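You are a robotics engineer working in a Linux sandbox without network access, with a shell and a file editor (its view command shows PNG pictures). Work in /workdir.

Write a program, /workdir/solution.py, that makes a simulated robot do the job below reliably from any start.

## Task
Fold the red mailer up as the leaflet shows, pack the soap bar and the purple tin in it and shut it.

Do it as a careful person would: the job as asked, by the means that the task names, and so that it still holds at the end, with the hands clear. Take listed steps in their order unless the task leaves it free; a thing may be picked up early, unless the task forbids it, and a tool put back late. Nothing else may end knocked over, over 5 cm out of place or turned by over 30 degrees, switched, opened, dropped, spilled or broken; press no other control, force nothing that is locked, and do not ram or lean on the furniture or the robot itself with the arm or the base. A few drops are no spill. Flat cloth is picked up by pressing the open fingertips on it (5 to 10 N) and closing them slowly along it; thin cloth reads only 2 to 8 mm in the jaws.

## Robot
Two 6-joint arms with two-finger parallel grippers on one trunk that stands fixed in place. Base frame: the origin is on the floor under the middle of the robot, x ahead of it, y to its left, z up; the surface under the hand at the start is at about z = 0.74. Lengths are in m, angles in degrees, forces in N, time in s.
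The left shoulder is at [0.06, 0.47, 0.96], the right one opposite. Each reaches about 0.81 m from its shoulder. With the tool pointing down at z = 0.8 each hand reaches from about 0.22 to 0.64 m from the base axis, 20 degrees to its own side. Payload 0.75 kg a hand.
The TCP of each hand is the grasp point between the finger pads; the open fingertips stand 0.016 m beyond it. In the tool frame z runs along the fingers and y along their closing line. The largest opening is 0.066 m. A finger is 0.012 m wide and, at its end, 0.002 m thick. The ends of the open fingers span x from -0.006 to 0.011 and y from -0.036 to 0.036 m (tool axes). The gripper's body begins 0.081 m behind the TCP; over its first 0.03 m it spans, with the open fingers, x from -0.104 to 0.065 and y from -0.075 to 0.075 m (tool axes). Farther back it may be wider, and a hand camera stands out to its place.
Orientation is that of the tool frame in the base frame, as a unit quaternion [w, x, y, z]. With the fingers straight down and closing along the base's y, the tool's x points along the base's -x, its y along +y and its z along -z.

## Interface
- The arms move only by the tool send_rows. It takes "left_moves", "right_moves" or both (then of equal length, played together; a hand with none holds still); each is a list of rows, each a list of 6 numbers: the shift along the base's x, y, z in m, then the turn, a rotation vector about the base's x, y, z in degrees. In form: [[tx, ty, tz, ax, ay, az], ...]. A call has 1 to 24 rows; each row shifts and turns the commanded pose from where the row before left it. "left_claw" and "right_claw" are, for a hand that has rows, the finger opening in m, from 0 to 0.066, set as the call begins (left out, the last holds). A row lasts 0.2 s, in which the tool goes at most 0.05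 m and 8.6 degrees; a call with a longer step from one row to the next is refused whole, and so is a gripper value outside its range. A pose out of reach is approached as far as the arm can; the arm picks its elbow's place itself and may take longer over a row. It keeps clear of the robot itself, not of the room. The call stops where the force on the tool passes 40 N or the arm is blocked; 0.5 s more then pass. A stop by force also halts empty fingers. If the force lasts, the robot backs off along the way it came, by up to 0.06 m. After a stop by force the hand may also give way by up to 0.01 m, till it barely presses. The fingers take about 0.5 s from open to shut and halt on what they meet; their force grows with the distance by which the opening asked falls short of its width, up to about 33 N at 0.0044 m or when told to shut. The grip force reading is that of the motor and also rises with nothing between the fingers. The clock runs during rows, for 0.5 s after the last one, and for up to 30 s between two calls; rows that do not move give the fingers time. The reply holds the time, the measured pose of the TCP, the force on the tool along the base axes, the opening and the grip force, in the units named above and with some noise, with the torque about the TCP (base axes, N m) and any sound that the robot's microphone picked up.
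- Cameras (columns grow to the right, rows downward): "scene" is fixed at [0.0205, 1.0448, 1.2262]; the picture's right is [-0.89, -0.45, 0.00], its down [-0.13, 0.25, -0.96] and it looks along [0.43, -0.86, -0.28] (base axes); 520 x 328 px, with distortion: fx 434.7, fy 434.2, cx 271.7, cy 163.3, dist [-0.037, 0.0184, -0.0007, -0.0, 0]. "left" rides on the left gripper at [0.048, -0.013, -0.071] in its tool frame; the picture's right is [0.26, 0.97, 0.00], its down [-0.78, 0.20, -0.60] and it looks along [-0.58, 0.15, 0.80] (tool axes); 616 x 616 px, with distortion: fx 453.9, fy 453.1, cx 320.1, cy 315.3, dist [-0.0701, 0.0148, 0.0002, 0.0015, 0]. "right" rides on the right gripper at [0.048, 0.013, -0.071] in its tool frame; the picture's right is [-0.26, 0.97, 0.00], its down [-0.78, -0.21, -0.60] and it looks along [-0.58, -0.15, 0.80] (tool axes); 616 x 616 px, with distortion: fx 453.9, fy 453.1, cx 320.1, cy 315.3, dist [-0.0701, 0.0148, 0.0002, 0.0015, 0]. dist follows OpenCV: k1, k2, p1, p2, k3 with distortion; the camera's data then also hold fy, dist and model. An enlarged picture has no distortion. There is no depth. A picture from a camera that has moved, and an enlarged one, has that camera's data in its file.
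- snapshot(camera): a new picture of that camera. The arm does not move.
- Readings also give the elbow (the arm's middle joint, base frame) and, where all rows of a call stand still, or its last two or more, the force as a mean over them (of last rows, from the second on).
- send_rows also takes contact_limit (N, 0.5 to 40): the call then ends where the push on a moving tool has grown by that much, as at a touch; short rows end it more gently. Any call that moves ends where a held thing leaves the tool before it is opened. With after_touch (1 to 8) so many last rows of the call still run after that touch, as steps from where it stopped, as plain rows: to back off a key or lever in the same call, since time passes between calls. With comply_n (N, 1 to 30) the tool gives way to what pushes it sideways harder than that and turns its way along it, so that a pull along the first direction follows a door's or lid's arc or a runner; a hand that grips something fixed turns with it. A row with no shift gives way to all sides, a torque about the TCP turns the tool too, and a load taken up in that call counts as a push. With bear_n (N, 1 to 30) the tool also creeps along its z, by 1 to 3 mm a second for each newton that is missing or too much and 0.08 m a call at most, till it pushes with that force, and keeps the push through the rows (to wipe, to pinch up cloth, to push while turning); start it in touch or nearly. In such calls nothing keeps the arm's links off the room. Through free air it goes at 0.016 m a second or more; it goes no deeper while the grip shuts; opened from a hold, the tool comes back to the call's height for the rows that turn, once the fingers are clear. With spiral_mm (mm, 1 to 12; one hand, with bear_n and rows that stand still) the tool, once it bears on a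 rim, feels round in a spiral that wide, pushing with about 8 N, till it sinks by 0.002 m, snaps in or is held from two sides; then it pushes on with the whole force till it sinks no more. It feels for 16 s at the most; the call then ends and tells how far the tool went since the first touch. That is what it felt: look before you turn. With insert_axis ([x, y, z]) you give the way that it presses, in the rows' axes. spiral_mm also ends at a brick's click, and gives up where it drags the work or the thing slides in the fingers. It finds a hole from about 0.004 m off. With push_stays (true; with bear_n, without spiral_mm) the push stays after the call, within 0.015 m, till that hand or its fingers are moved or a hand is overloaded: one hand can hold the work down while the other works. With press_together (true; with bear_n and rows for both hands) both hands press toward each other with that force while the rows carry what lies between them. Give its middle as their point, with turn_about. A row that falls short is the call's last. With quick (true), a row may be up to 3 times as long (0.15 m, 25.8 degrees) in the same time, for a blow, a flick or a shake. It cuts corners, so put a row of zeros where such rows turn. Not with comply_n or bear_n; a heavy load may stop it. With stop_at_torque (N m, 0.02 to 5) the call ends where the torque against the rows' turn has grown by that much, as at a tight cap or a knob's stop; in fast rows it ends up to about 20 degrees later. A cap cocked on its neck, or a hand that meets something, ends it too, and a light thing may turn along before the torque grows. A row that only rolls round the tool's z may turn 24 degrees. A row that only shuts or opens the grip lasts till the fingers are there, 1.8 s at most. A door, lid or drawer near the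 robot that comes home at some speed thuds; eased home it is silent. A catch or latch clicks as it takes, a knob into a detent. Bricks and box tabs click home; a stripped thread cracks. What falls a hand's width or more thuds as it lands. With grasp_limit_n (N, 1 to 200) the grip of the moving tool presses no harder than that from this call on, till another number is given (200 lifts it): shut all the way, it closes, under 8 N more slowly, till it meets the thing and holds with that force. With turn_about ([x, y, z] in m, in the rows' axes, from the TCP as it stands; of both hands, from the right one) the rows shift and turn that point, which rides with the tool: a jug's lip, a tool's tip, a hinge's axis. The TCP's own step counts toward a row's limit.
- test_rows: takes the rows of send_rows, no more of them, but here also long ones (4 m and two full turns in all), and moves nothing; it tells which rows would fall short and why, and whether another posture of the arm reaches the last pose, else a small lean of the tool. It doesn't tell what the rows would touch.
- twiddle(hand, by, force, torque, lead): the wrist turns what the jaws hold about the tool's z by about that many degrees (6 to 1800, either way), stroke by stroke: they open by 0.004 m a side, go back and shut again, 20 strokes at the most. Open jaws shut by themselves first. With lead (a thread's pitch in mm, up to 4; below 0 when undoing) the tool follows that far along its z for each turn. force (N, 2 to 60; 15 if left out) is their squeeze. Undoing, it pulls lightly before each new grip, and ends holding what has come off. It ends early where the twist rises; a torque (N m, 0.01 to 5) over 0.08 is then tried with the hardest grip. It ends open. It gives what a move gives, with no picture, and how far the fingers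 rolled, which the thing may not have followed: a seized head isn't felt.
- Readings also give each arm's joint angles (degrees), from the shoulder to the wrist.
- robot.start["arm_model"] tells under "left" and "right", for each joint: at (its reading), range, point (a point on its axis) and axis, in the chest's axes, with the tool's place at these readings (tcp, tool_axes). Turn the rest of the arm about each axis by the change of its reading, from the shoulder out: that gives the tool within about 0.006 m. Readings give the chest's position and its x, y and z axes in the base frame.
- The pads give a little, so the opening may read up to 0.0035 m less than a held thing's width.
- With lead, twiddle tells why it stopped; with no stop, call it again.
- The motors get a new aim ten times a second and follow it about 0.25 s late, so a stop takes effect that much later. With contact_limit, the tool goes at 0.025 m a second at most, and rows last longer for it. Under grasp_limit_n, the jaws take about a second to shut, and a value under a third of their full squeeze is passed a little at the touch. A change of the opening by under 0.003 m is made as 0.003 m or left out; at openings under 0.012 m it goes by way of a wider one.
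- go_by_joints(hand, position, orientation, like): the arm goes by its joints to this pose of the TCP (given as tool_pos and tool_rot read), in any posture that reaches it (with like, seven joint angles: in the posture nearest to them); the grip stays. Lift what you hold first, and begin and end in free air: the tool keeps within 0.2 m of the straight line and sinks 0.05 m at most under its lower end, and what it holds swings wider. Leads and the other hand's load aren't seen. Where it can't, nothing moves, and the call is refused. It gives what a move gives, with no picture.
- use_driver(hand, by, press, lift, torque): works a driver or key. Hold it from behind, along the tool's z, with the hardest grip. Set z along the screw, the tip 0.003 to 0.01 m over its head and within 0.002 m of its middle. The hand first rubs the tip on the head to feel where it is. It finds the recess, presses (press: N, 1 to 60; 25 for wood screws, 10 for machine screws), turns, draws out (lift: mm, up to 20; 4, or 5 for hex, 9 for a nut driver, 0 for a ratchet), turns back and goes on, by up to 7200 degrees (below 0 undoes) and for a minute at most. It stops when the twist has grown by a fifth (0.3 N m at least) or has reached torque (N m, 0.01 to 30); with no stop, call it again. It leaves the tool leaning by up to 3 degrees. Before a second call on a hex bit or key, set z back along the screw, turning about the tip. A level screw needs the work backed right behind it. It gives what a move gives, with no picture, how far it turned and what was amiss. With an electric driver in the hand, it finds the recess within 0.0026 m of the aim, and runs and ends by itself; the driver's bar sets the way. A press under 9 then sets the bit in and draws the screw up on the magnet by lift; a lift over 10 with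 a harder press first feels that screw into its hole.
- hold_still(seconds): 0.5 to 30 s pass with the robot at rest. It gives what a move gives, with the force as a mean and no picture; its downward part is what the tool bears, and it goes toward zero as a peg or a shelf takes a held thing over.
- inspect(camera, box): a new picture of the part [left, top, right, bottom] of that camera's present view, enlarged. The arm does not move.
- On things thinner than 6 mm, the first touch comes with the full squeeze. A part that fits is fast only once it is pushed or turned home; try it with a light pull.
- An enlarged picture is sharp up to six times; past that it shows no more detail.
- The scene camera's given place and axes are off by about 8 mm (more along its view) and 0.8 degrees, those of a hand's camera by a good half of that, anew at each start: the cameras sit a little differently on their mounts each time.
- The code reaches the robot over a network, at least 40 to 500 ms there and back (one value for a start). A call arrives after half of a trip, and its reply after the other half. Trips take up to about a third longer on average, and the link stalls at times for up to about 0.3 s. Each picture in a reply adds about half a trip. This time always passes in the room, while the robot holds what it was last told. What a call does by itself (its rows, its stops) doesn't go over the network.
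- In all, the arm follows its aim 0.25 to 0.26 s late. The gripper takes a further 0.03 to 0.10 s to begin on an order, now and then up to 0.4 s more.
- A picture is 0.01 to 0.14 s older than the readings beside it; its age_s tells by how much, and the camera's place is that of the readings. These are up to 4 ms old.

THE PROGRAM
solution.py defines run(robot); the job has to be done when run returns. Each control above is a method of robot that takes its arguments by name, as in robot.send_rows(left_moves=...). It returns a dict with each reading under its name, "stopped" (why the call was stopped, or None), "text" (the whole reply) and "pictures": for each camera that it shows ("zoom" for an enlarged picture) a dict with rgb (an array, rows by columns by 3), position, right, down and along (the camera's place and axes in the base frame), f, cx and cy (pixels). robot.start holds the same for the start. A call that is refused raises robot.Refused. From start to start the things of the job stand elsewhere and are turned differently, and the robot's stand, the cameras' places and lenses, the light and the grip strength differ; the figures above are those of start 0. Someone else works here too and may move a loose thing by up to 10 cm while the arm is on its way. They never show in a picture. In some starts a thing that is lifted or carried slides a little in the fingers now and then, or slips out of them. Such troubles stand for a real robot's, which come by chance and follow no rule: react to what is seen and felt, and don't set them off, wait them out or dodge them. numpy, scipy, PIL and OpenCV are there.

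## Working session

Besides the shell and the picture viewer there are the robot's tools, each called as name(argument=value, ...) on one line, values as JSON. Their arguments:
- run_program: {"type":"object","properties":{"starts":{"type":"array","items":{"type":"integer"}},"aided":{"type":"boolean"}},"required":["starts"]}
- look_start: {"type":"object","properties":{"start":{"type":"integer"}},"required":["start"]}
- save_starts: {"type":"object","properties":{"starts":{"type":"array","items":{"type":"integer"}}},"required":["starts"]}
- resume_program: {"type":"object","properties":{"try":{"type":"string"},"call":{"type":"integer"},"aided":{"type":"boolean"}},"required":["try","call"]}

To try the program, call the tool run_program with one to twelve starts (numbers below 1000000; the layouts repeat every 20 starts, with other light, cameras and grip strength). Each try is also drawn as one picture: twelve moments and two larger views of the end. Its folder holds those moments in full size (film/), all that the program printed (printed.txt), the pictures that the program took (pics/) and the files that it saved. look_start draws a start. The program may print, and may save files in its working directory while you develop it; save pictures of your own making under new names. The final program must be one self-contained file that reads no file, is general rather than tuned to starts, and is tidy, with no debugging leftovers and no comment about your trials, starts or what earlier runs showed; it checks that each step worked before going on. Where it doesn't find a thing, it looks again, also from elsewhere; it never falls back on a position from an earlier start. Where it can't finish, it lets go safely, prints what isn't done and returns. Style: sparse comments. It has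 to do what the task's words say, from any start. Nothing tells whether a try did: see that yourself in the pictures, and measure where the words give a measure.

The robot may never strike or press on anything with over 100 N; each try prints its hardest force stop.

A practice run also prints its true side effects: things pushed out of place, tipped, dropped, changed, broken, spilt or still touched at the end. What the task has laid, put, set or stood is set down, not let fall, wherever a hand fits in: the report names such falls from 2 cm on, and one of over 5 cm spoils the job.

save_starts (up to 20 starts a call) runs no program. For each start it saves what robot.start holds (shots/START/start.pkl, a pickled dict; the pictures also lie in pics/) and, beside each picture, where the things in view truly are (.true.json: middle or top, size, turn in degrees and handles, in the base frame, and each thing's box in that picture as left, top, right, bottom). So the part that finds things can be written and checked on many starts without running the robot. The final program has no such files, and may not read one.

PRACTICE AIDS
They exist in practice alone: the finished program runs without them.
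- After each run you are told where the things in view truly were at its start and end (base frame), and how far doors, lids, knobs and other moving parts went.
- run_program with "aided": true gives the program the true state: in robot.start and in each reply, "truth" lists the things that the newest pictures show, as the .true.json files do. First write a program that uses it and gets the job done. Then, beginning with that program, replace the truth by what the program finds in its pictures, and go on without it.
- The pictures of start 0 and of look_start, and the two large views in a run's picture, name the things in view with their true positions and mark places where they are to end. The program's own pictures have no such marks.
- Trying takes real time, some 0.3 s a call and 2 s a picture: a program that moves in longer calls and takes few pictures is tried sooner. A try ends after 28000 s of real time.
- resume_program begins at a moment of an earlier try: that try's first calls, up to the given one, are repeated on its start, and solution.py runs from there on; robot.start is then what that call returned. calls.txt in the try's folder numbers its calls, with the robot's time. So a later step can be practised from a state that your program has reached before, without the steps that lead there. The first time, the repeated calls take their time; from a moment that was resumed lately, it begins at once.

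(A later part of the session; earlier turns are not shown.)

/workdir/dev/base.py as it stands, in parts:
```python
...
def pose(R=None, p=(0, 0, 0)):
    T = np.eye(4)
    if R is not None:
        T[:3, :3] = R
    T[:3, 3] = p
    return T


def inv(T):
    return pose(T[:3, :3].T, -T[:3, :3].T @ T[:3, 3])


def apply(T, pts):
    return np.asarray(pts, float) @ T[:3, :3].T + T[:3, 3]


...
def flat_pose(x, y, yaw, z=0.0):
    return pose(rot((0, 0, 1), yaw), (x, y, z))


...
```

run_program(starts=[1], aided=true)

```text
start 1: the program ran to its end; ended at 104 s after 86 calls; force stops 0; side effects: none; picture: runs/004_start1/film.png
truly, at the start (base frame, m): red mailer middle [0.363, 0.002, 0.741], turned -97.0 degrees; soap bar middle [0.655, 0.265, 0.749], turned -63.0 degrees; red mailer inside top [0.367, 0.001, 0.743], turned -97.0 degrees; purple tin middle [0.62, -0.215, 0.749], turned 115.0 degrees; red mailer right outer wall middle [0.348, -0.113, 0.741], turned to -0.0 degrees (shut 90.0, open 0.0); red mailer right wall top middle [0.345, -0.144, 0.741], turned to 0.0 degrees (shut 90.0, open 0.0); red mailer right front ear middle [0.27, -0.096, 0.741], turned to -0.0 degrees (shut 90.0, open 0.0); red mailer right inner wall middle [0.341, -0.174, 0.741], turned to 0.0 degrees (shut 90.0, open 0.0); red mailer right back ear middle [0.429, -0.116, 0.741], turned to 0.0 degrees (shut 90.0, open 0.0); red mailer front wall middle [0.282, 0.012, 0.741], turned to 0.0 degrees (shut 90.0, open 0.0); red mailer back wall middle [0.444, -0.008, 0.741], turned to -0.0 degrees (shut 90.0, open 0.0); red mailer right lid wing middle [0.512, -0.115, 0.741], turned to 0.0 degrees (shut 90.0, open 0.0); red mailer lid middle [0.523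, -0.018, 0.741], turned to -0.0 degrees (shut 90.0, open 0.0); red mailer left outer wall middle [0.378, 0.117, 0.741], turned to -0.0 degrees (shut 90.0, open 0.0); red mailer left front ear middle [0.297, 0.12, 0.741], turned to -0.0 degrees (shut 90.0, open 0.0); red mailer left back ear middle [0.456, 0.1, 0.741], turned to 0.0 degrees (shut 90.0, open 0.0)
truly, at the end (base frame, m): red mailer middle [0.363, 0.002, 0.741], turned -97.0 degrees; soap bar middle [0.655, 0.265, 0.749], turned -63.0 degrees; red mailer inside top [0.367, 0.001, 0.743], turned -97.0 degrees; purple tin middle [0.62, -0.215, 0.749], turned 115.0 degrees; orange salt slab middle [0.33, -0.384, 0.753], turned -94.0 degrees; pink salt slab middle [0.42, -0.386, 0.753], turned -94.0 degrees; salt peak middle [0.32, -0.504, 0.768], turned -90.0 degrees; red mailer right inner wall middle [0.341, -0.174, 0.741], turned to 0.0 degrees (shut 90.0, open 0.0); red mailer right wall top middle [0.345, -0.144, 0.741], turned to 0.0 degrees (shut 90.0, open 0.0); red mailer left inner wall middle [0.385, 0.178, 0.741], turned to 0.0 degrees (shut 90.0, open 0.0); red salt slab middle [0.515, -0.386, 0.753], turned -86.0 degrees; red mailer left wall top middle [0.382, 0.148, 0.741], turned to 0.0 degrees (shut 90.0, open 0.0); red mailer left front ear middle [0.297, 0.12, 0.741], turned to -0.0 degrees (shut 90.0, open 0.0); red mailer right outer wall middle [0.348, -0.113, 0.741], turned to -0.0 degrees (shut 90.0, open 0.0); red mailer right front ear middle [0.27, -0.096, 0.741], turned to -0.0 degrees (shut 90.0, open 0.0); red mailer left outer wall middle [0.378, 0.117, 0.741], turned to -0.0 degrees (shut 90.0, open 0.0)
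truly, parts that move: red mailer right outer wall turns from 90 (shut) to 0 (open) degrees: -0 at the start, -0 to -0 on the way, -0 at the end; red mailer right wall top turns from 90 (shut) to 0 (open) degrees: 0 at the start, 0 to 0 on the way, 0 at the end; red mailer right front ear turns from 90 (shut) to 0 (open) degrees: -0 at the start, -0 to -0 on the way, -0 at the end; red mailer right inner wall turns from 90 (shut) to 0 (open) degrees: 0 at the start, 0 to 0 on the way, 0 at the end; red mailer right back ear turns from 90 (shut) to 0 (open) degrees: 0 at the start, 0 to 0 on the way, 0 at the end; red mailer front wall turns from 90 (shut) to 0 (open) degrees: 0 at the start, 0 to 0 on the way, 0 at the end; red mailer back wall turns from 90 (shut) to 0 (open) degrees: -0 at the start, -0 to -0 on the way, -0 at the end; red mailer right lid wing turns from 90 (shut) to 0 (open) degrees: 0 at the start, 0 to 0 on the way, 0 at the end
ne []
right 79.1 err [-0.2  0.8  5.7] [ 0.3  1.  -0.3] [1.5, 2.2, 1.1] [32.0, -16.8, 0.0, 119.3, 0.8, 78.2, -12.9] None []
right 80.3 err [-0.5  0.5  5.9] [ 0.3  1.  -0.3] [1.7, 1.5, 1.2] [32.0, -16.8, 0.0, 119.4, 0.8, 78.1, -12.9] None []
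right 81.5 err [-0.7  0.4  5.5] [ 0.3  1.  -0.3] [1.6, 1.5, 1.5] [32.0, -16.8, 0.0, 119.7, 0.8, 77.7, -12.9] None []
right 82.7 err [-0.9  0.3  5.8] [ 0.3  1.  -0.3] [3.1, 0.9, 1.5] [32.0, -16.8, 0.0, 119.9, 0.8, 77.7, -12.9] None []
right 83.9 err [-0.8  0.2  6.2] [ 0.4  0.9 -0.3] [1.9, 0.9, 0.5] [32.0, -16.8, 0.0, 120.0, 0.8, 77.4, -12.9] None []
right 85.1 err [-0.5  0.5  7. ] [ 0.5  0.8 -0.3] [1.3, 0.8, 1.8] [32.0, -16.8, 0.0, 120.1, 0.8, 77.2, -12.9] None []
right 86.3 err [-0.8  0.2  7.2] [ 0.5  0.8 -0.3] [1.1, 0.0, 1.9] [32.0, -16.8, 0.0, 120.2, 0.8, 77.1, -12.9] None []
right 87.5 err [-1.8  0.2  7. ] [ 0.5  0.8 -0.3] [0.5, 0.7, 0.2] [32.0, -16.8, 0.0, 120.3, 0.8, 77.0, -12.9] None []
right 88.7 err [-2.3 -0.3  6.8] [ 0.5  0.8 -0.3] [0.0, 0.2, 0.9] [31.8, -16.8, 0.0, 120.3, 0.8, 77.0, -13.1] None []
right 89.9 err [-3.1 -0.4  6.8] [ 0.5  0.8 -0.3] [-0.6, 0.0, 0.8] [31.8, -16.8, 0.0, 120.3, 0.8, 77.0, -13.1] None []
right 91.1 err [-3.2 -1.   7.1] [ 0.6  0.7 -0.3] [-1.1, -0.7, -0.3] [31.6, -16.8, 0.0, 120.3, 0.8, 76.9, -13.4] None []
right 92.3 err [-4.1 -0.9  7.1] [ 0.5  0.7 -0.3] [-0.7, -0.1, -0.3] [31.6, -16.8, 0.0, 120.2, 0.8, 76.9, -13.4] None []
right 93.5 err [-4.6 -1.   6.8] [ 0.5  0.8 -0.3] [-2.0, -1.0, -0.7] [31.5, -16.7, 0.0, 120.2, 0.8, 76.9, -13.4] None []
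right 94.7 err [-4.6 -1.   6.5] [ 0.6  0.7 -0.2] [-2.7, -0.8, -1.8] [31.4, -16.5, 0.0, 120.0, 0.8, 76.9, -13.6] None []
right 95.9 err [-4.3 -0.8  7.3] [ 0.6  0.6 -0.2] [-2.6, -0.4, -0.9] [31.3, -16.4, 0.0, 119.8, 0.8, 76.9, -13.7] None []
right 97.0 err [-4.9 -0.8  7.5] [ 0.6  0.6 -0.2] [-2.6, -0.4, -0.2] [31.2, -16.4, 0.0, 119.7, 0.8, 76.8, -13.8] None []
right 98.2 err [-4.3 -0.9  7.4] [ 0.6  0.6 -0.2] [-2.4, -2.5, -0.8] [31.0, -16.1, 0.0, 119.5, 0.8, 76.8, -14.0] None []
right 99.5 err [-4.9 -0.9  7.7] [ 0.6  0.6 -0.2] [-2.7, -1.0, -0.8] [31.0, -16.1, 0.0, 119.4, 0.8, 76.8, -14.0] None []
right 100.7 err [-4.3 -0.8  7.5] [ 0.6  0.6 -0.2] [-2.5, -0.2, -0.8] [30.8, -15.8, 0.0, 119.2, 0.8, 76.8, -14.2] None []
right 102.2 err [-3.3 -0.9  7.2] [ 0.6  0.6 -0.2] [-2.4, -1.9, -1.0] [30.6, -15.6, 0.0, 119.0, 0.9, 76.8, -14.4] None []
right 103.8 err [-3.1 -0.8  7.4] [ 0.6  0.6 -0.2] [-2.2, -1.3, -0.3] [30.7, -15.5, 0.0, 119.0, 0.9, 76.8, -14.4] None []
```

```bash
cd /workdir; R=$(ls -d runs/* | tail -1); ls $R; cat $R/printed.txt | cut -c1-220
```

```text
calls.txt
film
film.png
log.pkl
pics
printed.txt
solution.py
left 3.2 err [-5.4  3.8  2.9] [ 0.4 -0.3  0.2] [-2.5, 1.6, 0.0] [32.8, -18.6, 0.0, 120.3, -0.5, 78.4, -11.9] None []
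right 5.4 err [0.9 1.4 1.8] [0.3 1.5 0. ] [2.6, 1.5, -0.4] [31.9, -16.3, 0.0, 118.4, 0.9, 79.1, -13.3] None []
left 7.0 err [-2.1  3.4  2.4] [ 0.3 -0.3  0.1] [-0.6, 1.9, -0.5] [45.1, -8.6, 0.0, 110.8, -0.4, 77.8, -9.7] None []
left 8.9 err [-1.6  3.6  1.9] [ 0.9 -0.5 -0.1] [-1.0, 3.2, -0.9] [61.9, 8.6, 0.0, 94.2, -0.9, 77.8, 31.9] None []
left 10.9 err [-4.7  3.6  0.7] [ 1.8 -0.1 -0.2] [-2.1, 3.2, -0.3] [61.0, 21.6, 0.0, 87.6, -1.1, 62.4, 61.5] None []
left 14.5 err [ -5.5   2.5 -12.1] [ 0.8  1.5 -0. ] [-0.2, -0.5, -1.8] [36.0, 19.7, 0.0, 92.9, 2.5, 64.5, -55.1] None []
left 16.4 err [-3.3  3.9  1. ] [ 0.1  0.1 -0. ] [-2.7, 2.5, 0.9] [50.0, 30.0, 0.0, 88.3, 2.1, 52.1, -41.7] None []
left 18.2 err [ -6.9   3.3 -11.7] [0.8 1.3 0.1] [2.5, -2.0, -2.4] [40.2, 26.9, 0.0, 111.2, 28.6, 33.5, -72.4] None []
left 20.5 err [-3.4  3.2 -4.3] [-0.   1.   0.4] [-3.0, 2.0, -0.5] [46.9, 25.9, 0.0, 90.8, 12.2, 35.2, -93.3] None []
left 22.5 err [-2.2  4.2 -2.6] [-0.1  1.2 -0.3] [-3.0, 3.2, 0.2] [50.3, 27.0, 0.0, 80.1, 10.1, 39.4, -113.7] None []
left 24.2 err [-1.8  2.   4.4] [-0.3  0.6 -0.1] [0.6, -0.2, 0.8] [50.5, 36.7, 0.0, 87.0, 15.9, 22.7, -128.9] None []
left 26.4 err [ -1.8  -1.2 -14.8] [ 0.8  1.3 -0.6] [2.9, -2.8, -0.9] [42.5, 17.8, 0.0, 95.1, 14.1, 40.7, -99.0] None []
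left 31.0 err [-0.9  0.7  6.5] [ 1.1 -0.7 -0.1] [0.7, -0.2, 2.0] [52.1, 21.3, 0.0, 111.1, 20.1, 33.8, 36.4] None []
left 32.9 err [-3.   4.4  1.1] [ 1.1 -0.4  0.5] [-0.4, 3.4, 0.7] [76.0, 37.0, 0.0, 84.3, -24.1, 57.3, 89.2] None []
left 36.1 err [-3.1  1.  -1.6] [0.9 0.3 0.1] [0.9, -1.4, -1.3] [33.1, -17.3, 0.0, 120.0, -0.5, 78.1, -11.7] None []
right 37.9 err [-2.2 -3.7  5.9] [ 0.6  0.8 -0.1] [-2.2, -2.0, -0.4] [44.2, -8.7, 0.0, 110.2, 1.0, 78.7, -10.9] None []
right 39.8 err [-1.5 -3.   4.3] [0.5 0.3 0.3] [-1.1, -3.5, -0.6] [61.3, 8.1, 0.0, 94.4, 0.5, 77.3, 30.8] None []
right 41.8 err [-3.8 -3.   2.1] [0.  0.  0.4] [-3.1, -3.6, 0.2] [60.5, 20.8, 0.0, 88.8, 0.0, 60.4, 60.4] None []
right 45.3 err [-4.3 -0.7 -7. ] [-0.5  2.7  0.1] [-0.4, 0.3, -1.5] [35.7, 20.2, 0.0, 91.1, 3.5, 66.7, -55.8] None []
right 47.3 err [-2.6 -4.9  4. ] [-0.1  2.   0.1] [-3.2, -3.9, 0.4] [49.2, 30.4, 0.0, 86.8, 3.9, 54.5, -43.2] None []
right 49.1 err [-5.9 -3.2 -7.4] [-1.   2.6  0.8] [3.0, 2.5, -2.0] [39.7, 27.0, 0.0, 109.9, 28.3, 36.2, -72.6] None []
right 51.4 err [-2.5 -3.3 -1.8] [-1.2  2.2  0.5] [-2.4, -2.8, 0.1] [46.6, 26.5, 0.0, 88.6, 12.1, 38.6, -93.7] None []
right 53.4 err [-0.7 -3.   1.1] [-1.3  1.6 -0.1] [-3.6, -4.1, -1.5] [50.5, 27.8, 0.0, 77.5, 8.2, 42.3, -111.8] None []
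right 55.1 err [-1.1 -0.8  5.3] [-1.2  1.4  0.3] [-0.1, 0.8, 2.0] [50.6, 37.2, 0.0, 85.1, 13.4, 25.5, -126.6] None []
right 57.3 err [ -1.1   1.4 -13. ] [-1.9  2.6  1. ] [2.2, 2.7, -0.2] [42.3, 18.5, 0.0, 93.2, 13.9, 43.7, -98.8] None []
right 61.9 err [-0.5  0.1  9.1] [ 0.6 -0.8  0.1] [1.1, 0.5, 1.4] [51.7, 20.7, 0.0, 112.0, 22.9, 32.6, 33.6] None []
right 63.8 err [-0.5 -4.2  4.1] [ 0.4 -0.3  0.3] [-1.2, -4.1, 0.7] [75.5, 35.8, 0.0, 85.7, -24.0, 55.2, 88.4] None []
right 67.0 err [-1.7 -0.1 -0.3] [-0.1  1.6 -0.3] [0.1, 0.8, -1.6] [32.1, -16.5, 0.0, 119.1, 0.7, 78.9, -12.8] None []
right 68.3 err [-1.5  0.   0.1] [-0.1  1.4 -0.3] [0.6, 0.8, -1.7] [32.1, -16.6, 0.0, 119.0, 0.7, 78.9, -12.8] None []
right 69.5 err [-1.1  0.3  0.5] [-0.1  1.4 -0.3] [-0.5, 0.1, -0.6] [32.1, -16.6, 0.0, 119.0, 0.7, 78.9, -12.8] None []
right 70.7 err [-1.   0.3  0.8] [ 0.   1.4 -0.3] [0.6, 0.4, -1.6] [32.1, -16.6, 0.0, 119.0, 0.7, 78.9, -12.8] None []
right 71.9 err [-1.   0.5  0.9] [ 0.   1.4 -0.3] [0.9, 1.0, -1.7] [32.1, -16.6, 0.0, 118.9, 0.8, 78.9, -12.8] None []
right 73.1 err [-0.9  0.5  2.2] [ 0.   1.4 -0.3] [1.7, 1.2, -0.6] [32.1, -16.7, 0.0, 118.9, 0.8, 79.0, -12.8] None []
right 74.3 err [-0.9  0.5  3.3] [ 0.   1.4 -0.3] [2.0, 0.2, 0.4] [32.1, -16.7, 0.0, 118.9, 0.8, 79.0, -12.8] None []
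right 75.5 err [-0.7  0.5  4.3] [ 0.1  1.3 -0.3] [1.7, 0.6, 0.2] [32.1, -16.7, 0.0, 118.9, 0.8, 78.9, -12.9] None []
right 76.7 err [-0.2  0.5  5.1] [ 0.1  1.2 -0.3] [2.8, 1.1, 0.8] [32.0, -16.7, 0.0, 119.0, 0.8, 78.7, -12.9] None []
right 77.9 err [0.  0.8 5.6] [ 0.3  1.  -0.3] [1.8, 0.8, 0.6] [32.1, -16.7, 0.0, 119.1, 0.8, 78.4, -12.9] None []
right 79.1 err [-0.2  0.8  5.7] [ 0.3  1.  -0.3] [1.5, 2.2, 1.1] [32.0, -16.8, 0.0, 119.3, 0.8, 78.2, -12.9] None []
right 80.3 err [-0.5  0.5  5.9] [ 0.3  1.  -0.3] [1.7, 1.5, 1.2] [32.0, -16.8, 0.0, 119.4, 0.8, 78.1, -12.9] None []
right 81.5 err [-0.7  0.4  5.5] [ 0.3  1.  -0.3] [1.6, 1.5, 1.5] [32.0, -16.8, 0.0, 119.7, 0.8, 77.7, -12.9] None []
right 82.7 err [-0.9  0.3  5.8] [ 0.3  1.  -0.3] [3.1, 0.9, 1.5] [32.0, -16.8, 0.0, 119.9, 0.8, 77.7, -12.9] None []
right 83.9 err [-0.8  0.2  6.2] [ 0.4  0.9 -0.3] [1.9, 0.9, 0.5] [32.0, -16.8, 0.0, 120.0, 0.8, 77.4, -12.9] None []
right 85.1 err [-0.5  0.5  7. ] [ 0.5  0.8 -0.3] [1.3, 0.8, 1.8] [32.0, -16.8, 0.0, 120.1, 0.8, 77.2, -12.9] None []
right 86.3 err [-0.8  0.2  7.2] [ 0.5  0.8 -0.3] [1.1, 0.0, 1.9] [32.0, -16.8, 0.0, 120.2, 0.8, 77.1, -12.9] None []
right 87.5 err [-1.8  0.2  7. ] [ 0.5  0.8 -0.3] [0.5, 0.7, 0.2] [32.0, -16.8, 0.0, 120.3, 0.8, 77.0, -12.9] None []
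right 88.7 err [-2.3 -0.3  6.8] [ 0.5  0.8 -0.3] [0.0, 0.2, 0.9] [31.8, -16.8, 0.0, 120.3, 0.8, 77.0, -13.1] None []
right 89.9 err [-3.1 -0.4  6.8] [ 0.5  0.8 -0.3] [-0.6, 0.0, 0.8] [31.8, -16.8, 0.0, 120.3, 0.8, 77.0, -13.1] None []
right 91.1 err [-3.2 -1.   7.1] [ 0.6  0.7 -0.3] [-1.1, -0.7, -0.3] [31.6, -16.8, 0.0, 120.3, 0.8, 76.9, -13.4] None []
right 92.3 err [-4.1 -0.9  7.1] [ 0.5  0.7 -0.3] [-0.7, -0.1, -0.3] [31.6, -16.8, 0.0, 120.2, 0.8, 76.9, -13.4] None []
right 93.5 err [-4.6 -1.   6.8] [ 0.5  0.8 -0.3] [-2.0, -1.0, -0.7] [31.5, -16.7, 0.0, 120.2, 0.8, 76.9, -13.4] None []
right 94.7 err [-4.6 -1.   6.5] [ 0.6  0.7 -0.2] [-2.7, -0.8, -1.8] [31.4, -16.5, 0.0, 120.0, 0.8, 76.9, -13.6] None []
right 95.9 err [-4.3 -0.8  7.3] [ 0.6  0.6 -0.2] [-2.6, -0.4, -0.9] [31.3, -16.4, 0.0, 119.8, 0.8, 76.9, -13.7] None []
right 97.0 err [-4.9 -0.8  7.5] [ 0.6  0.6 -0.2] [-2.6, -0.4, -0.2] [31.2, -16.4, 0.0, 119.7, 0.8, 76.8, -13.8] None []
right 98.2 err [-4.3 -0.9  7.4] [ 0.6  0.6 -0.2] [-2.4, -2.5, -0.8] [31.0, -16.1, 0.0, 119.5, 0.8, 76.8, -14.0] None []
right 99.5 err [-4.9 -0.9  7.7] [ 0.6  0.6 -0.2] [-2.7, -1.0, -0.8] [31.0, -16.1, 0.0, 119.4, 0.8, 76.8, -14.0] None []
right 100.7 err [-4.3 -0.8  7.5] [ 0.6  0.6 -0.2] [-2.5, -0.2, -0.8] [30.8, -15.8, 0.0, 119.2, 0.8, 76.8, -14.2] None []
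right 102.2 err [-3.3 -0.9  7.2] [ 0.6  0.6 -0.2] [-2.4, -1.9, -1.0] [30.6, -15.6, 0.0, 119.0, 0.9, 76.8, -14.4] None []
right 103.8 err [-3.1 -0.8  7.4] [ 0.6  0.6 -0.2] [-2.2, -1.3, -0.3] [30.7, -15.5, 0.0, 119.0, 0.9, 76.8, -14.4] None []
```

```bash
cd /workdir; cat > dev/mont.py <<'E'
import sys,cv2,numpy as np,glob
def mont(ims,out,n=4,w=480,labels=None):
    L=[]
    for i,im in enumerate(ims):
        if isinstance(im,str):
            lab=im.split('/')[-1][:-4]; im=cv2.imread(im)
        else: lab=str(i) if labels is None else labels[i]
        h=int(im.shape[0]*w/im.shape[1]); im=cv2.resize(im,(w,h),interpolation=cv2.INTER_AREA if w<im.shape[1] else cv2.INTER_CUBIC)
        cv2.putText(im,lab,(4,16),0,0.5,(0,255,0),1); L.append(im)
    rows=[]
    for i in range(0,len(L),n):
        r=L[i:i+n]; H=max(x.shape[0] for x in r)
        r=[np.vstack([x,np.zeros((H-x.shape[0],w,3),np.uint8)]) for x in r]
        r+= [np.zeros((H,w,3),np.uint8)]*(n-len(r))
        rows.append(np.hstack(r))
    cv2.imwrite(out,np.vstack(rows))
if __name__=='__main__':
    mont(sys.argv[3:],'/workdir/pics/a.png',int(sys.argv[1]),int(sys.argv[2]))
E
python3 dev/mont.py 5 360 $(ls runs/004_start1/pics/*_right.png | tail -15)
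```

```text
(no output)
```

View /workdir/pics/a.png

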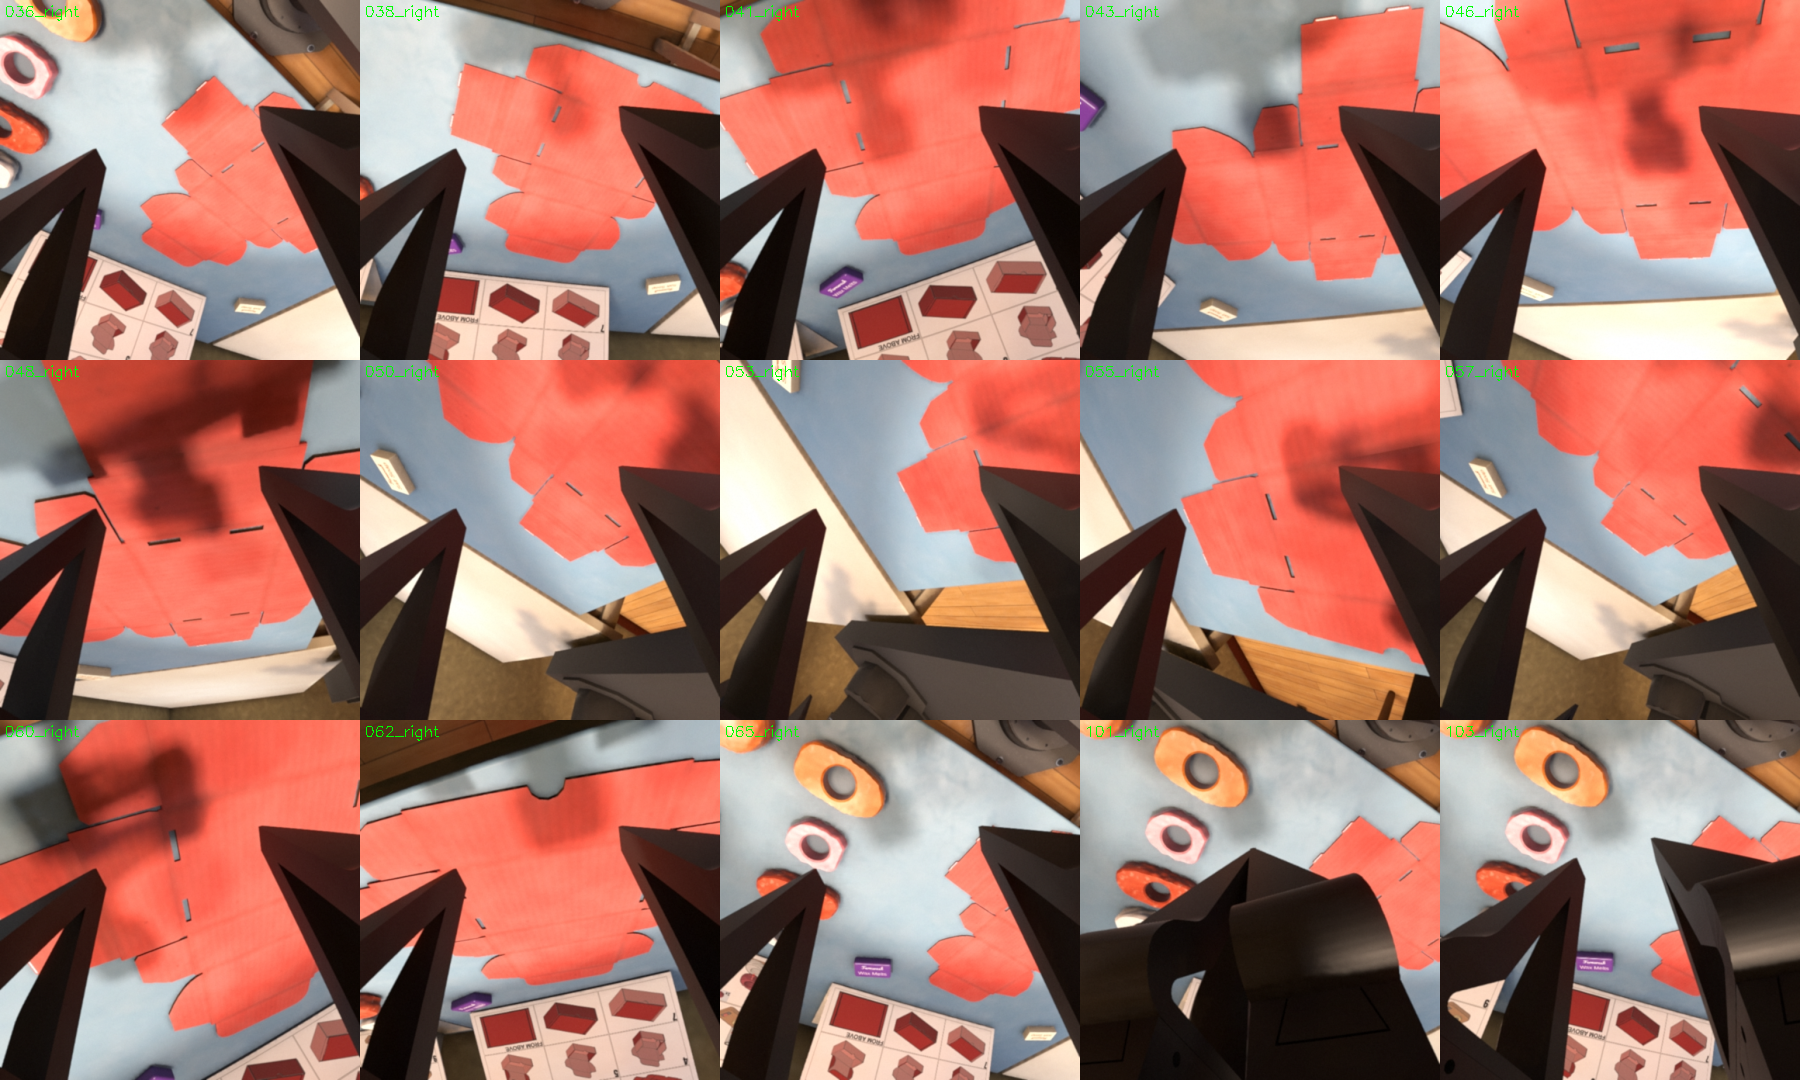

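```bash
cd /workdir; cat > dev/geo1.py <<'E'
import json,pickle,numpy as np
from scipy.optimize import least_squares
obs=[]
for s in range(20):
    T={}
    for c in ['scene','right','left']:
        for t in json.load(open(f'shots/{s}/pics/000_{c}.true.json'))['things']: T[t['name']]=t
    o={}
    for n,t in T.items():
        if not n.startswith('red mailer'): continue
        for k in ('centre','pivot','top'):
            if k in t: o[n[11:]+':'+k]=t[k][:2]
        if 'handles' in t: o[n[11:]+':handle']=t['handles'][0][:2]
    obs.append((o,T['red mailer']['yaw']+90))
keys=sorted({k for o,_ in obs for k in o})
def res(x):
    P=x[60:].reshape(-1,2); r=[]
    for i,(o,y) in enumerate(obs):
        a=x[3*i+2]; R=np.array([[np.cos(a),-np.sin(a)],[np.sin(a),np.cos(a)]])
        for k,v in o.items(): r+=list(R@P[keys.index(k)]+x[3*i:3*i+2]-v)
    r+=list(P[keys.index(':centre')]*10)+[P[keys.index('tuck flap:pivot')][1]*10]
    return r
x0=np.r_[np.array([list(o[':centre'])+[np.radians(y)] for o,y in obs]).ravel(),np.zeros(2*len(keys))]
s=least_squares(res,x0)
print(np.std(s.fun))
for k,p in zip(keys,s.x[60:].reshape(-1,2)): print(k,np.round(p*1000,1))
np.save('dev/true_poses.npy',s.x[:60].reshape(-1,3))
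print(np.round(s.x[:60].reshape(-1,3)*[1,1,57.2958],4)[1])
E
python3 dev/geo1.py
```

```text
0.00027109169934954187
:centre [0. 0.]
back wall:centre [81.7 -0. ]
back wall:pivot [54.  -0.1]
front wall:centre [-81.2  -0.3]
front wall:pivot [-54.  -0.]
inside:top [ 4.1 -0.1]
left back ear:centre [ 80.1 108.6]
left back ear:handle [ 76.2 126.7]
left back ear:pivot [82.4 84.8]
left front ear:centre [-80.2 108.5]
left front ear:handle [-76.3 126.7]
left front ear:pivot [-82.2  84.8]
left inner wall:centre [ -0.2 177.1]
left inner wall:handle [  0.2 196.3]
left inner wall:pivot [  0. 150.]
left lid wing:centre [162.1  96.8]
left lid wing:handle [173.4 115.1]
left lid wing:pivot [160.   76.9]
left outer wall:centre [1.000e-01 1.159e+02]
left outer wall:pivot [-0.1 88.3]
left wall top:centre [-1.000e-01  1.468e+02]
left wall top:pivot [-1.000e-01  1.434e+02]
lid:centre [161.6   0. ]
lid:pivot [1.09e+02 1.00e-01]
right back ear:centre [  80.4 -108.5]
right back ear:handle [  76.3 -126.9]
right back ear:pivot [ 82.4 -85. ]
right front ear:centre [ -80.  -108.6]
right front ear:handle [ -76.2 -127. ]
right front ear:pivot [-82.2 -85. ]
right inner wall:centre [   0.4 -177.2]
right inner wall:handle [   0.2 -196.5]
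right inner wall:pivot [   0.2 -150.1]
right lid wing:centre [162.5 -97. ]
right lid wing:handle [ 173.7 -114.9]
right lid wing:pivot [160.  -76.9]
right outer wall:centre [   0.2 -116.1]
right outer wall:pivot [  0.2 -88.3]
right wall top:centre [   0.4 -146.9]
right wall top:pivot [ 1.000e-01 -1.434e+02]
tuck flap:centre [2.377e+02 1.000e-01]
tuck flap:handle [2.537e+02 1.000e-01]
tuck flap:pivot [213.5  -0. ]
[ 3.629e-01  2.000e-03 -7.263e+00]
```

```bash
cd /workdir; cat > dev/cam.py <<'E'


class View:
    def __init__(self, pic):
        self.rgb = pic['rgb']
        self.K = np.array([[pic['f'], 0, pic['cx']], [0, pic.get('fy', pic['f']), pic['cy']], [0, 0, 1.0]])
        self.dist = np.zeros(5) if pic.get('dist') is None else np.array(pic['dist'], float)
        axes = np.column_stack([pic['right'], pic['down'], pic['along']])
        self.read = pose(Rot.from_matrix(axes).as_matrix(), pic['position'])
        self.T = self.read.copy()

    def pixels(self, local):
        z = np.maximum(local[..., 2], 1e-3)
        x, y = np.clip(local[..., 0] / z, -1.3, 1.3), np.clip(local[..., 1] / z, -1.3, 1.3)
        k1, k2, p1, p2, k3 = self.dist
        r2 = x * x + y * y
        g = 1 + r2 * (k1 + r2 * (k2 + r2 * k3))
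        u = x * g + 2 * p1 * x * y + p2 * (r2 + 2 * x * x)
        v = y * g + p1 * (r2 + 2 * y * y) + 2 * p2 * x * y
        return np.stack([u * self.K[0, 0] + self.K[0, 2], v * self.K[1, 1] + self.K[1, 2]], -1)

    def project(self, pts, T=None):
        return self.pixels(apply(inv(self.T if T is None else T), pts))

    def rays(self, px):
        n = cv2.undistortPoints(np.asarray(px, float).reshape(-1, 1, 2), self.K, self.dist).reshape(-1, 2)
        return np.column_stack([n, np.ones(len(n))])

    def on_level(self, px, z):
        d = self.rays(px) @ self.T[:3, :3].T
        return self.T[:3, 3] + d * ((z - self.T[2, 3]) / np.minimum(d[:, 2], -1e-3))[:, None]

    def from_above(self, img, frame, span, step, z):
        gx, gy = np.meshgrid(np.arange(span[0], span[1], step), np.arange(span[2], span[3], step))
        px = self.project(apply(frame, np.stack([gx, gy, np.full_like(gx, z)], -1))).astype(np.float32)
        return cv2.remap(img, px[..., 0], px[..., 1], cv2.INTER_LINEAR)
E
cat > dev/t1.py <<'E'
exec(open('dev/base.py').read()+open('dev/cam.py').read())
import pickle,sys
sys.path.insert(0,'dev'); from mont import mont
L=pickle.load(open('runs/004_start1/log.pkl','rb'))
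B=flat_pose(0.3629,0.002,-7.263,0.74)
ims=[]
for i in [2,4,15,17]:
    r=L[i]; v=View(list(r['pictures'].values())[0])
    im=v.from_above(v.rgb,B,(-0.15,0.3,-0.225,0.225),0.0005,0.003)[...,::-1].copy()
    for u in [-.108,-.054,.054,.109,.2135]: cv2.line(im,(int((u+.15)*2000),0),(int((u+.15)*2000),900),(0,255,0),1)
    for u in [-.0883,.0883,-.15,.15]: cv2.line(im,(0,int((u+.225)*2000)),(900,int((u+.225)*2000)),(0,255,0),1)
    ims.append(im)
mont(ims,'pics/a.png',2,900)
E
python3 dev/t1.py
```

```text
(no output)
```

View /workdir/pics/a.png

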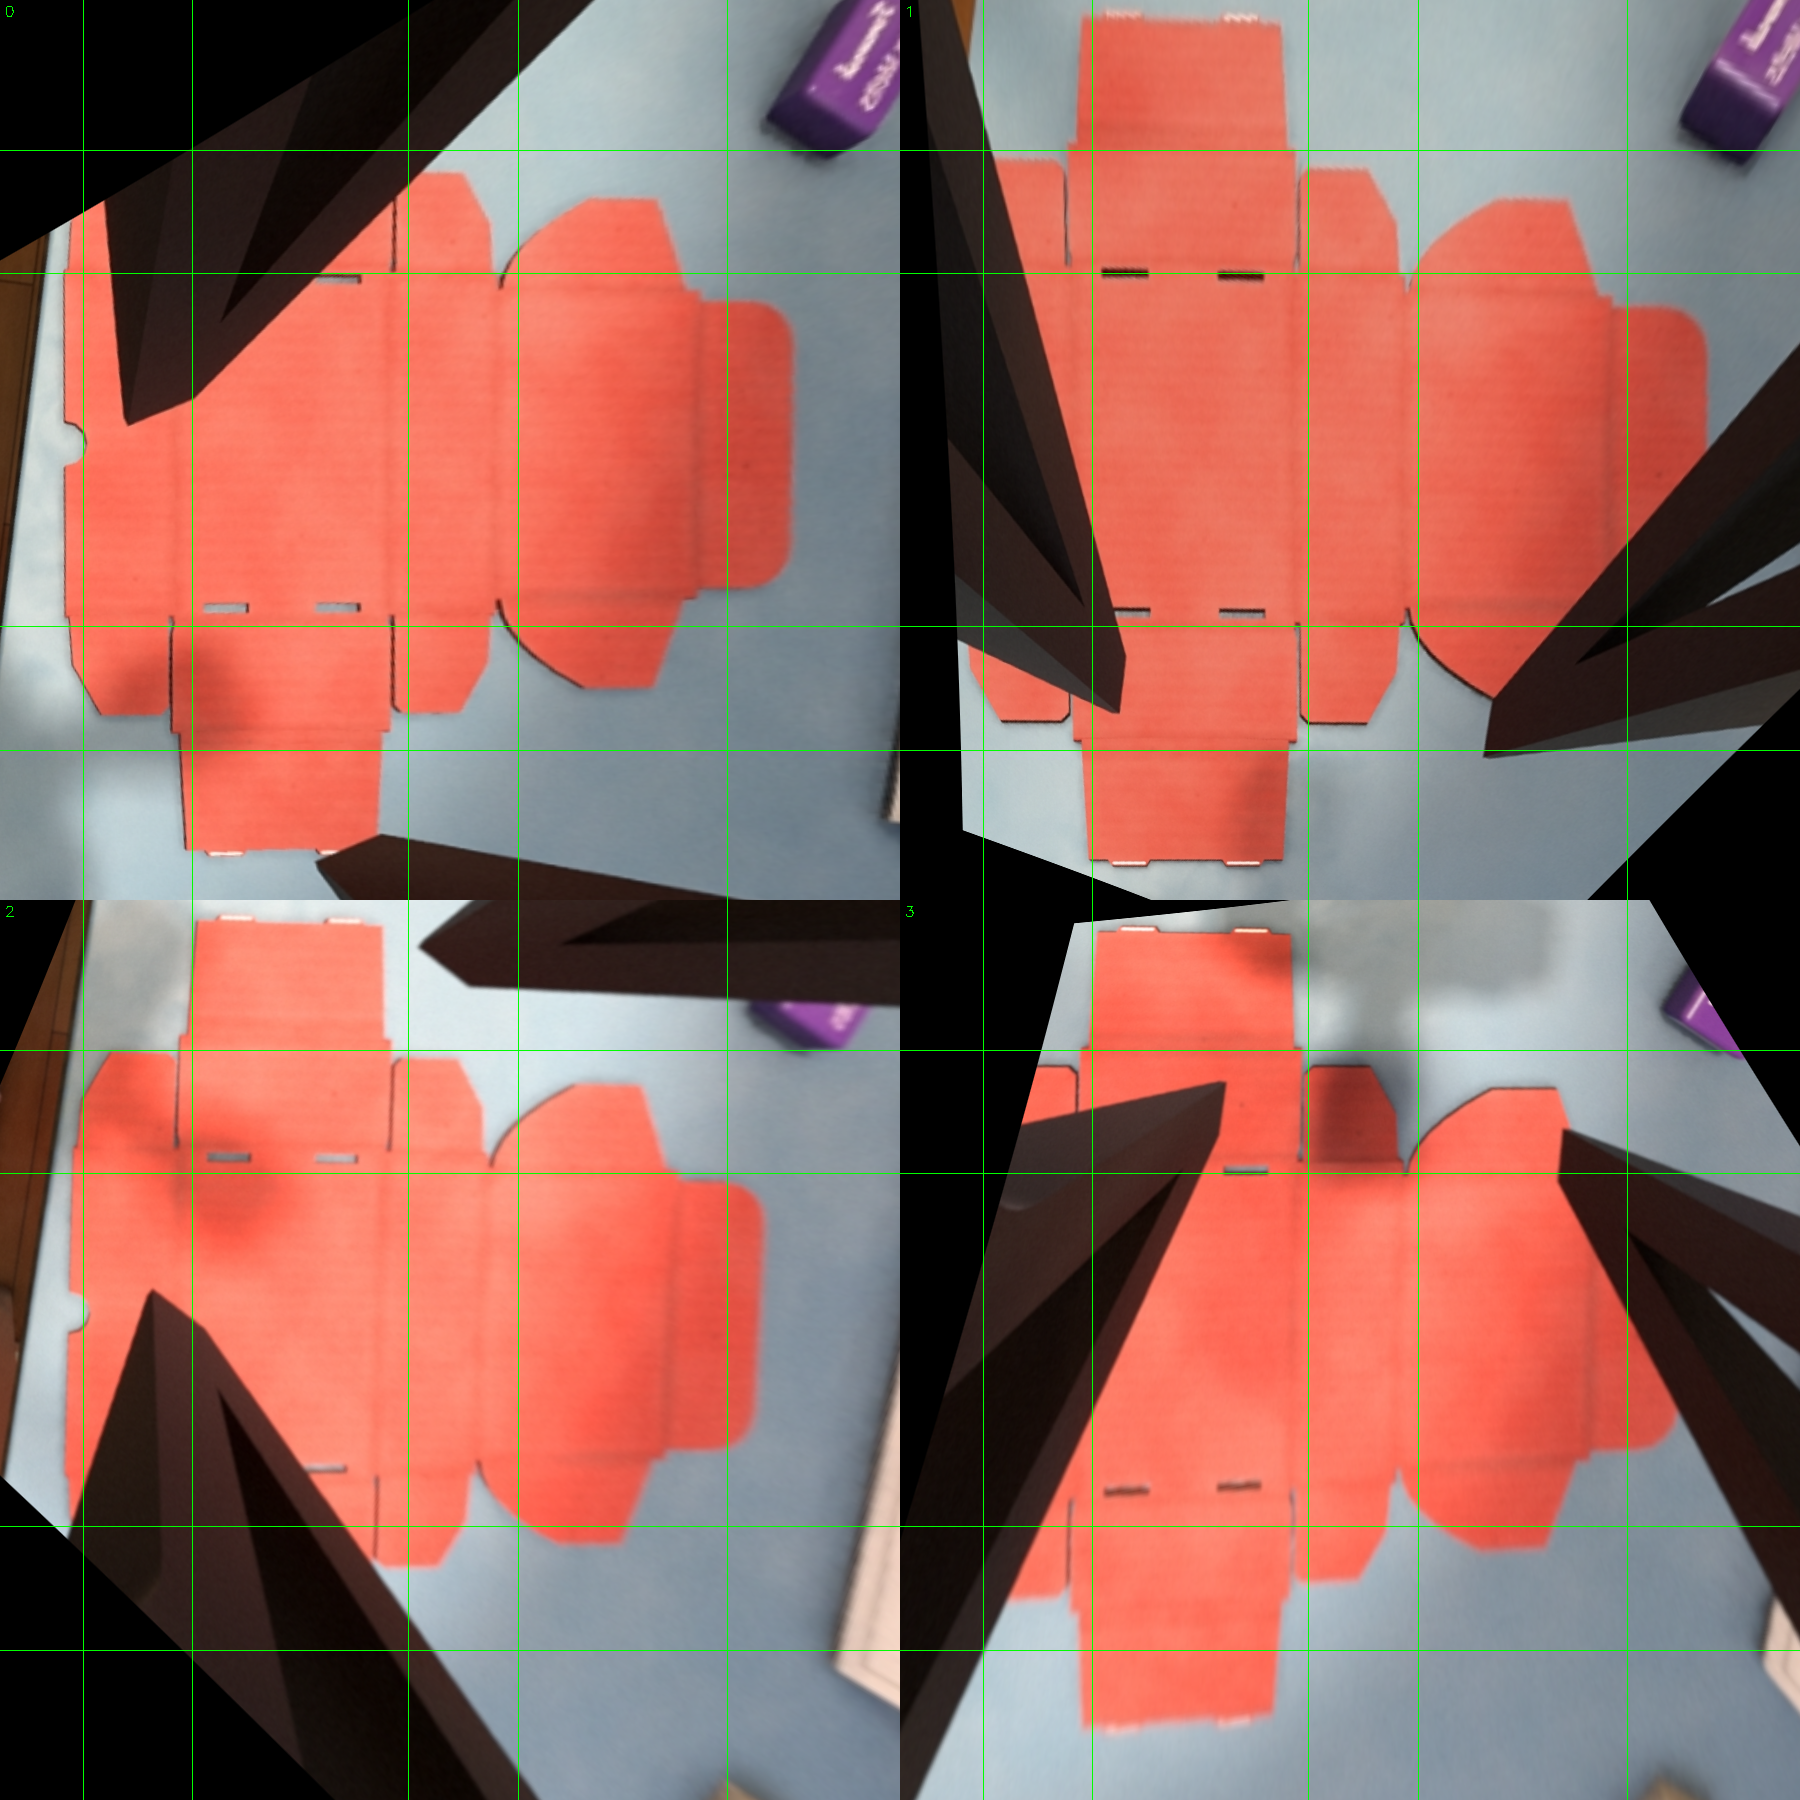

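```bash
cd /workdir; python3 - <<'E'
import cv2,sys,glob
sys.path.insert(0,'dev'); from mont import mont
p='runs/004_start1/pics/'
a=cv2.imread(p+'062_right.png'); b=cv2.imread(p+'048_right.png'); c=cv2.imread(p+'043_right.png')
L=sorted(glob.glob(p+'*_left.png'))
d=cv2.imread(L[4]); e=cv2.imread(L[6]);f=cv2.imread(L[11])
mont([a[60:260,200:400],b[150:350,30:230],c[0:200,400:600],d[0:200,0:200],e[150:350,400:600],f[0:300,300:600]],'pics/a.png',3,500)
E
```

```text
(no output)
```

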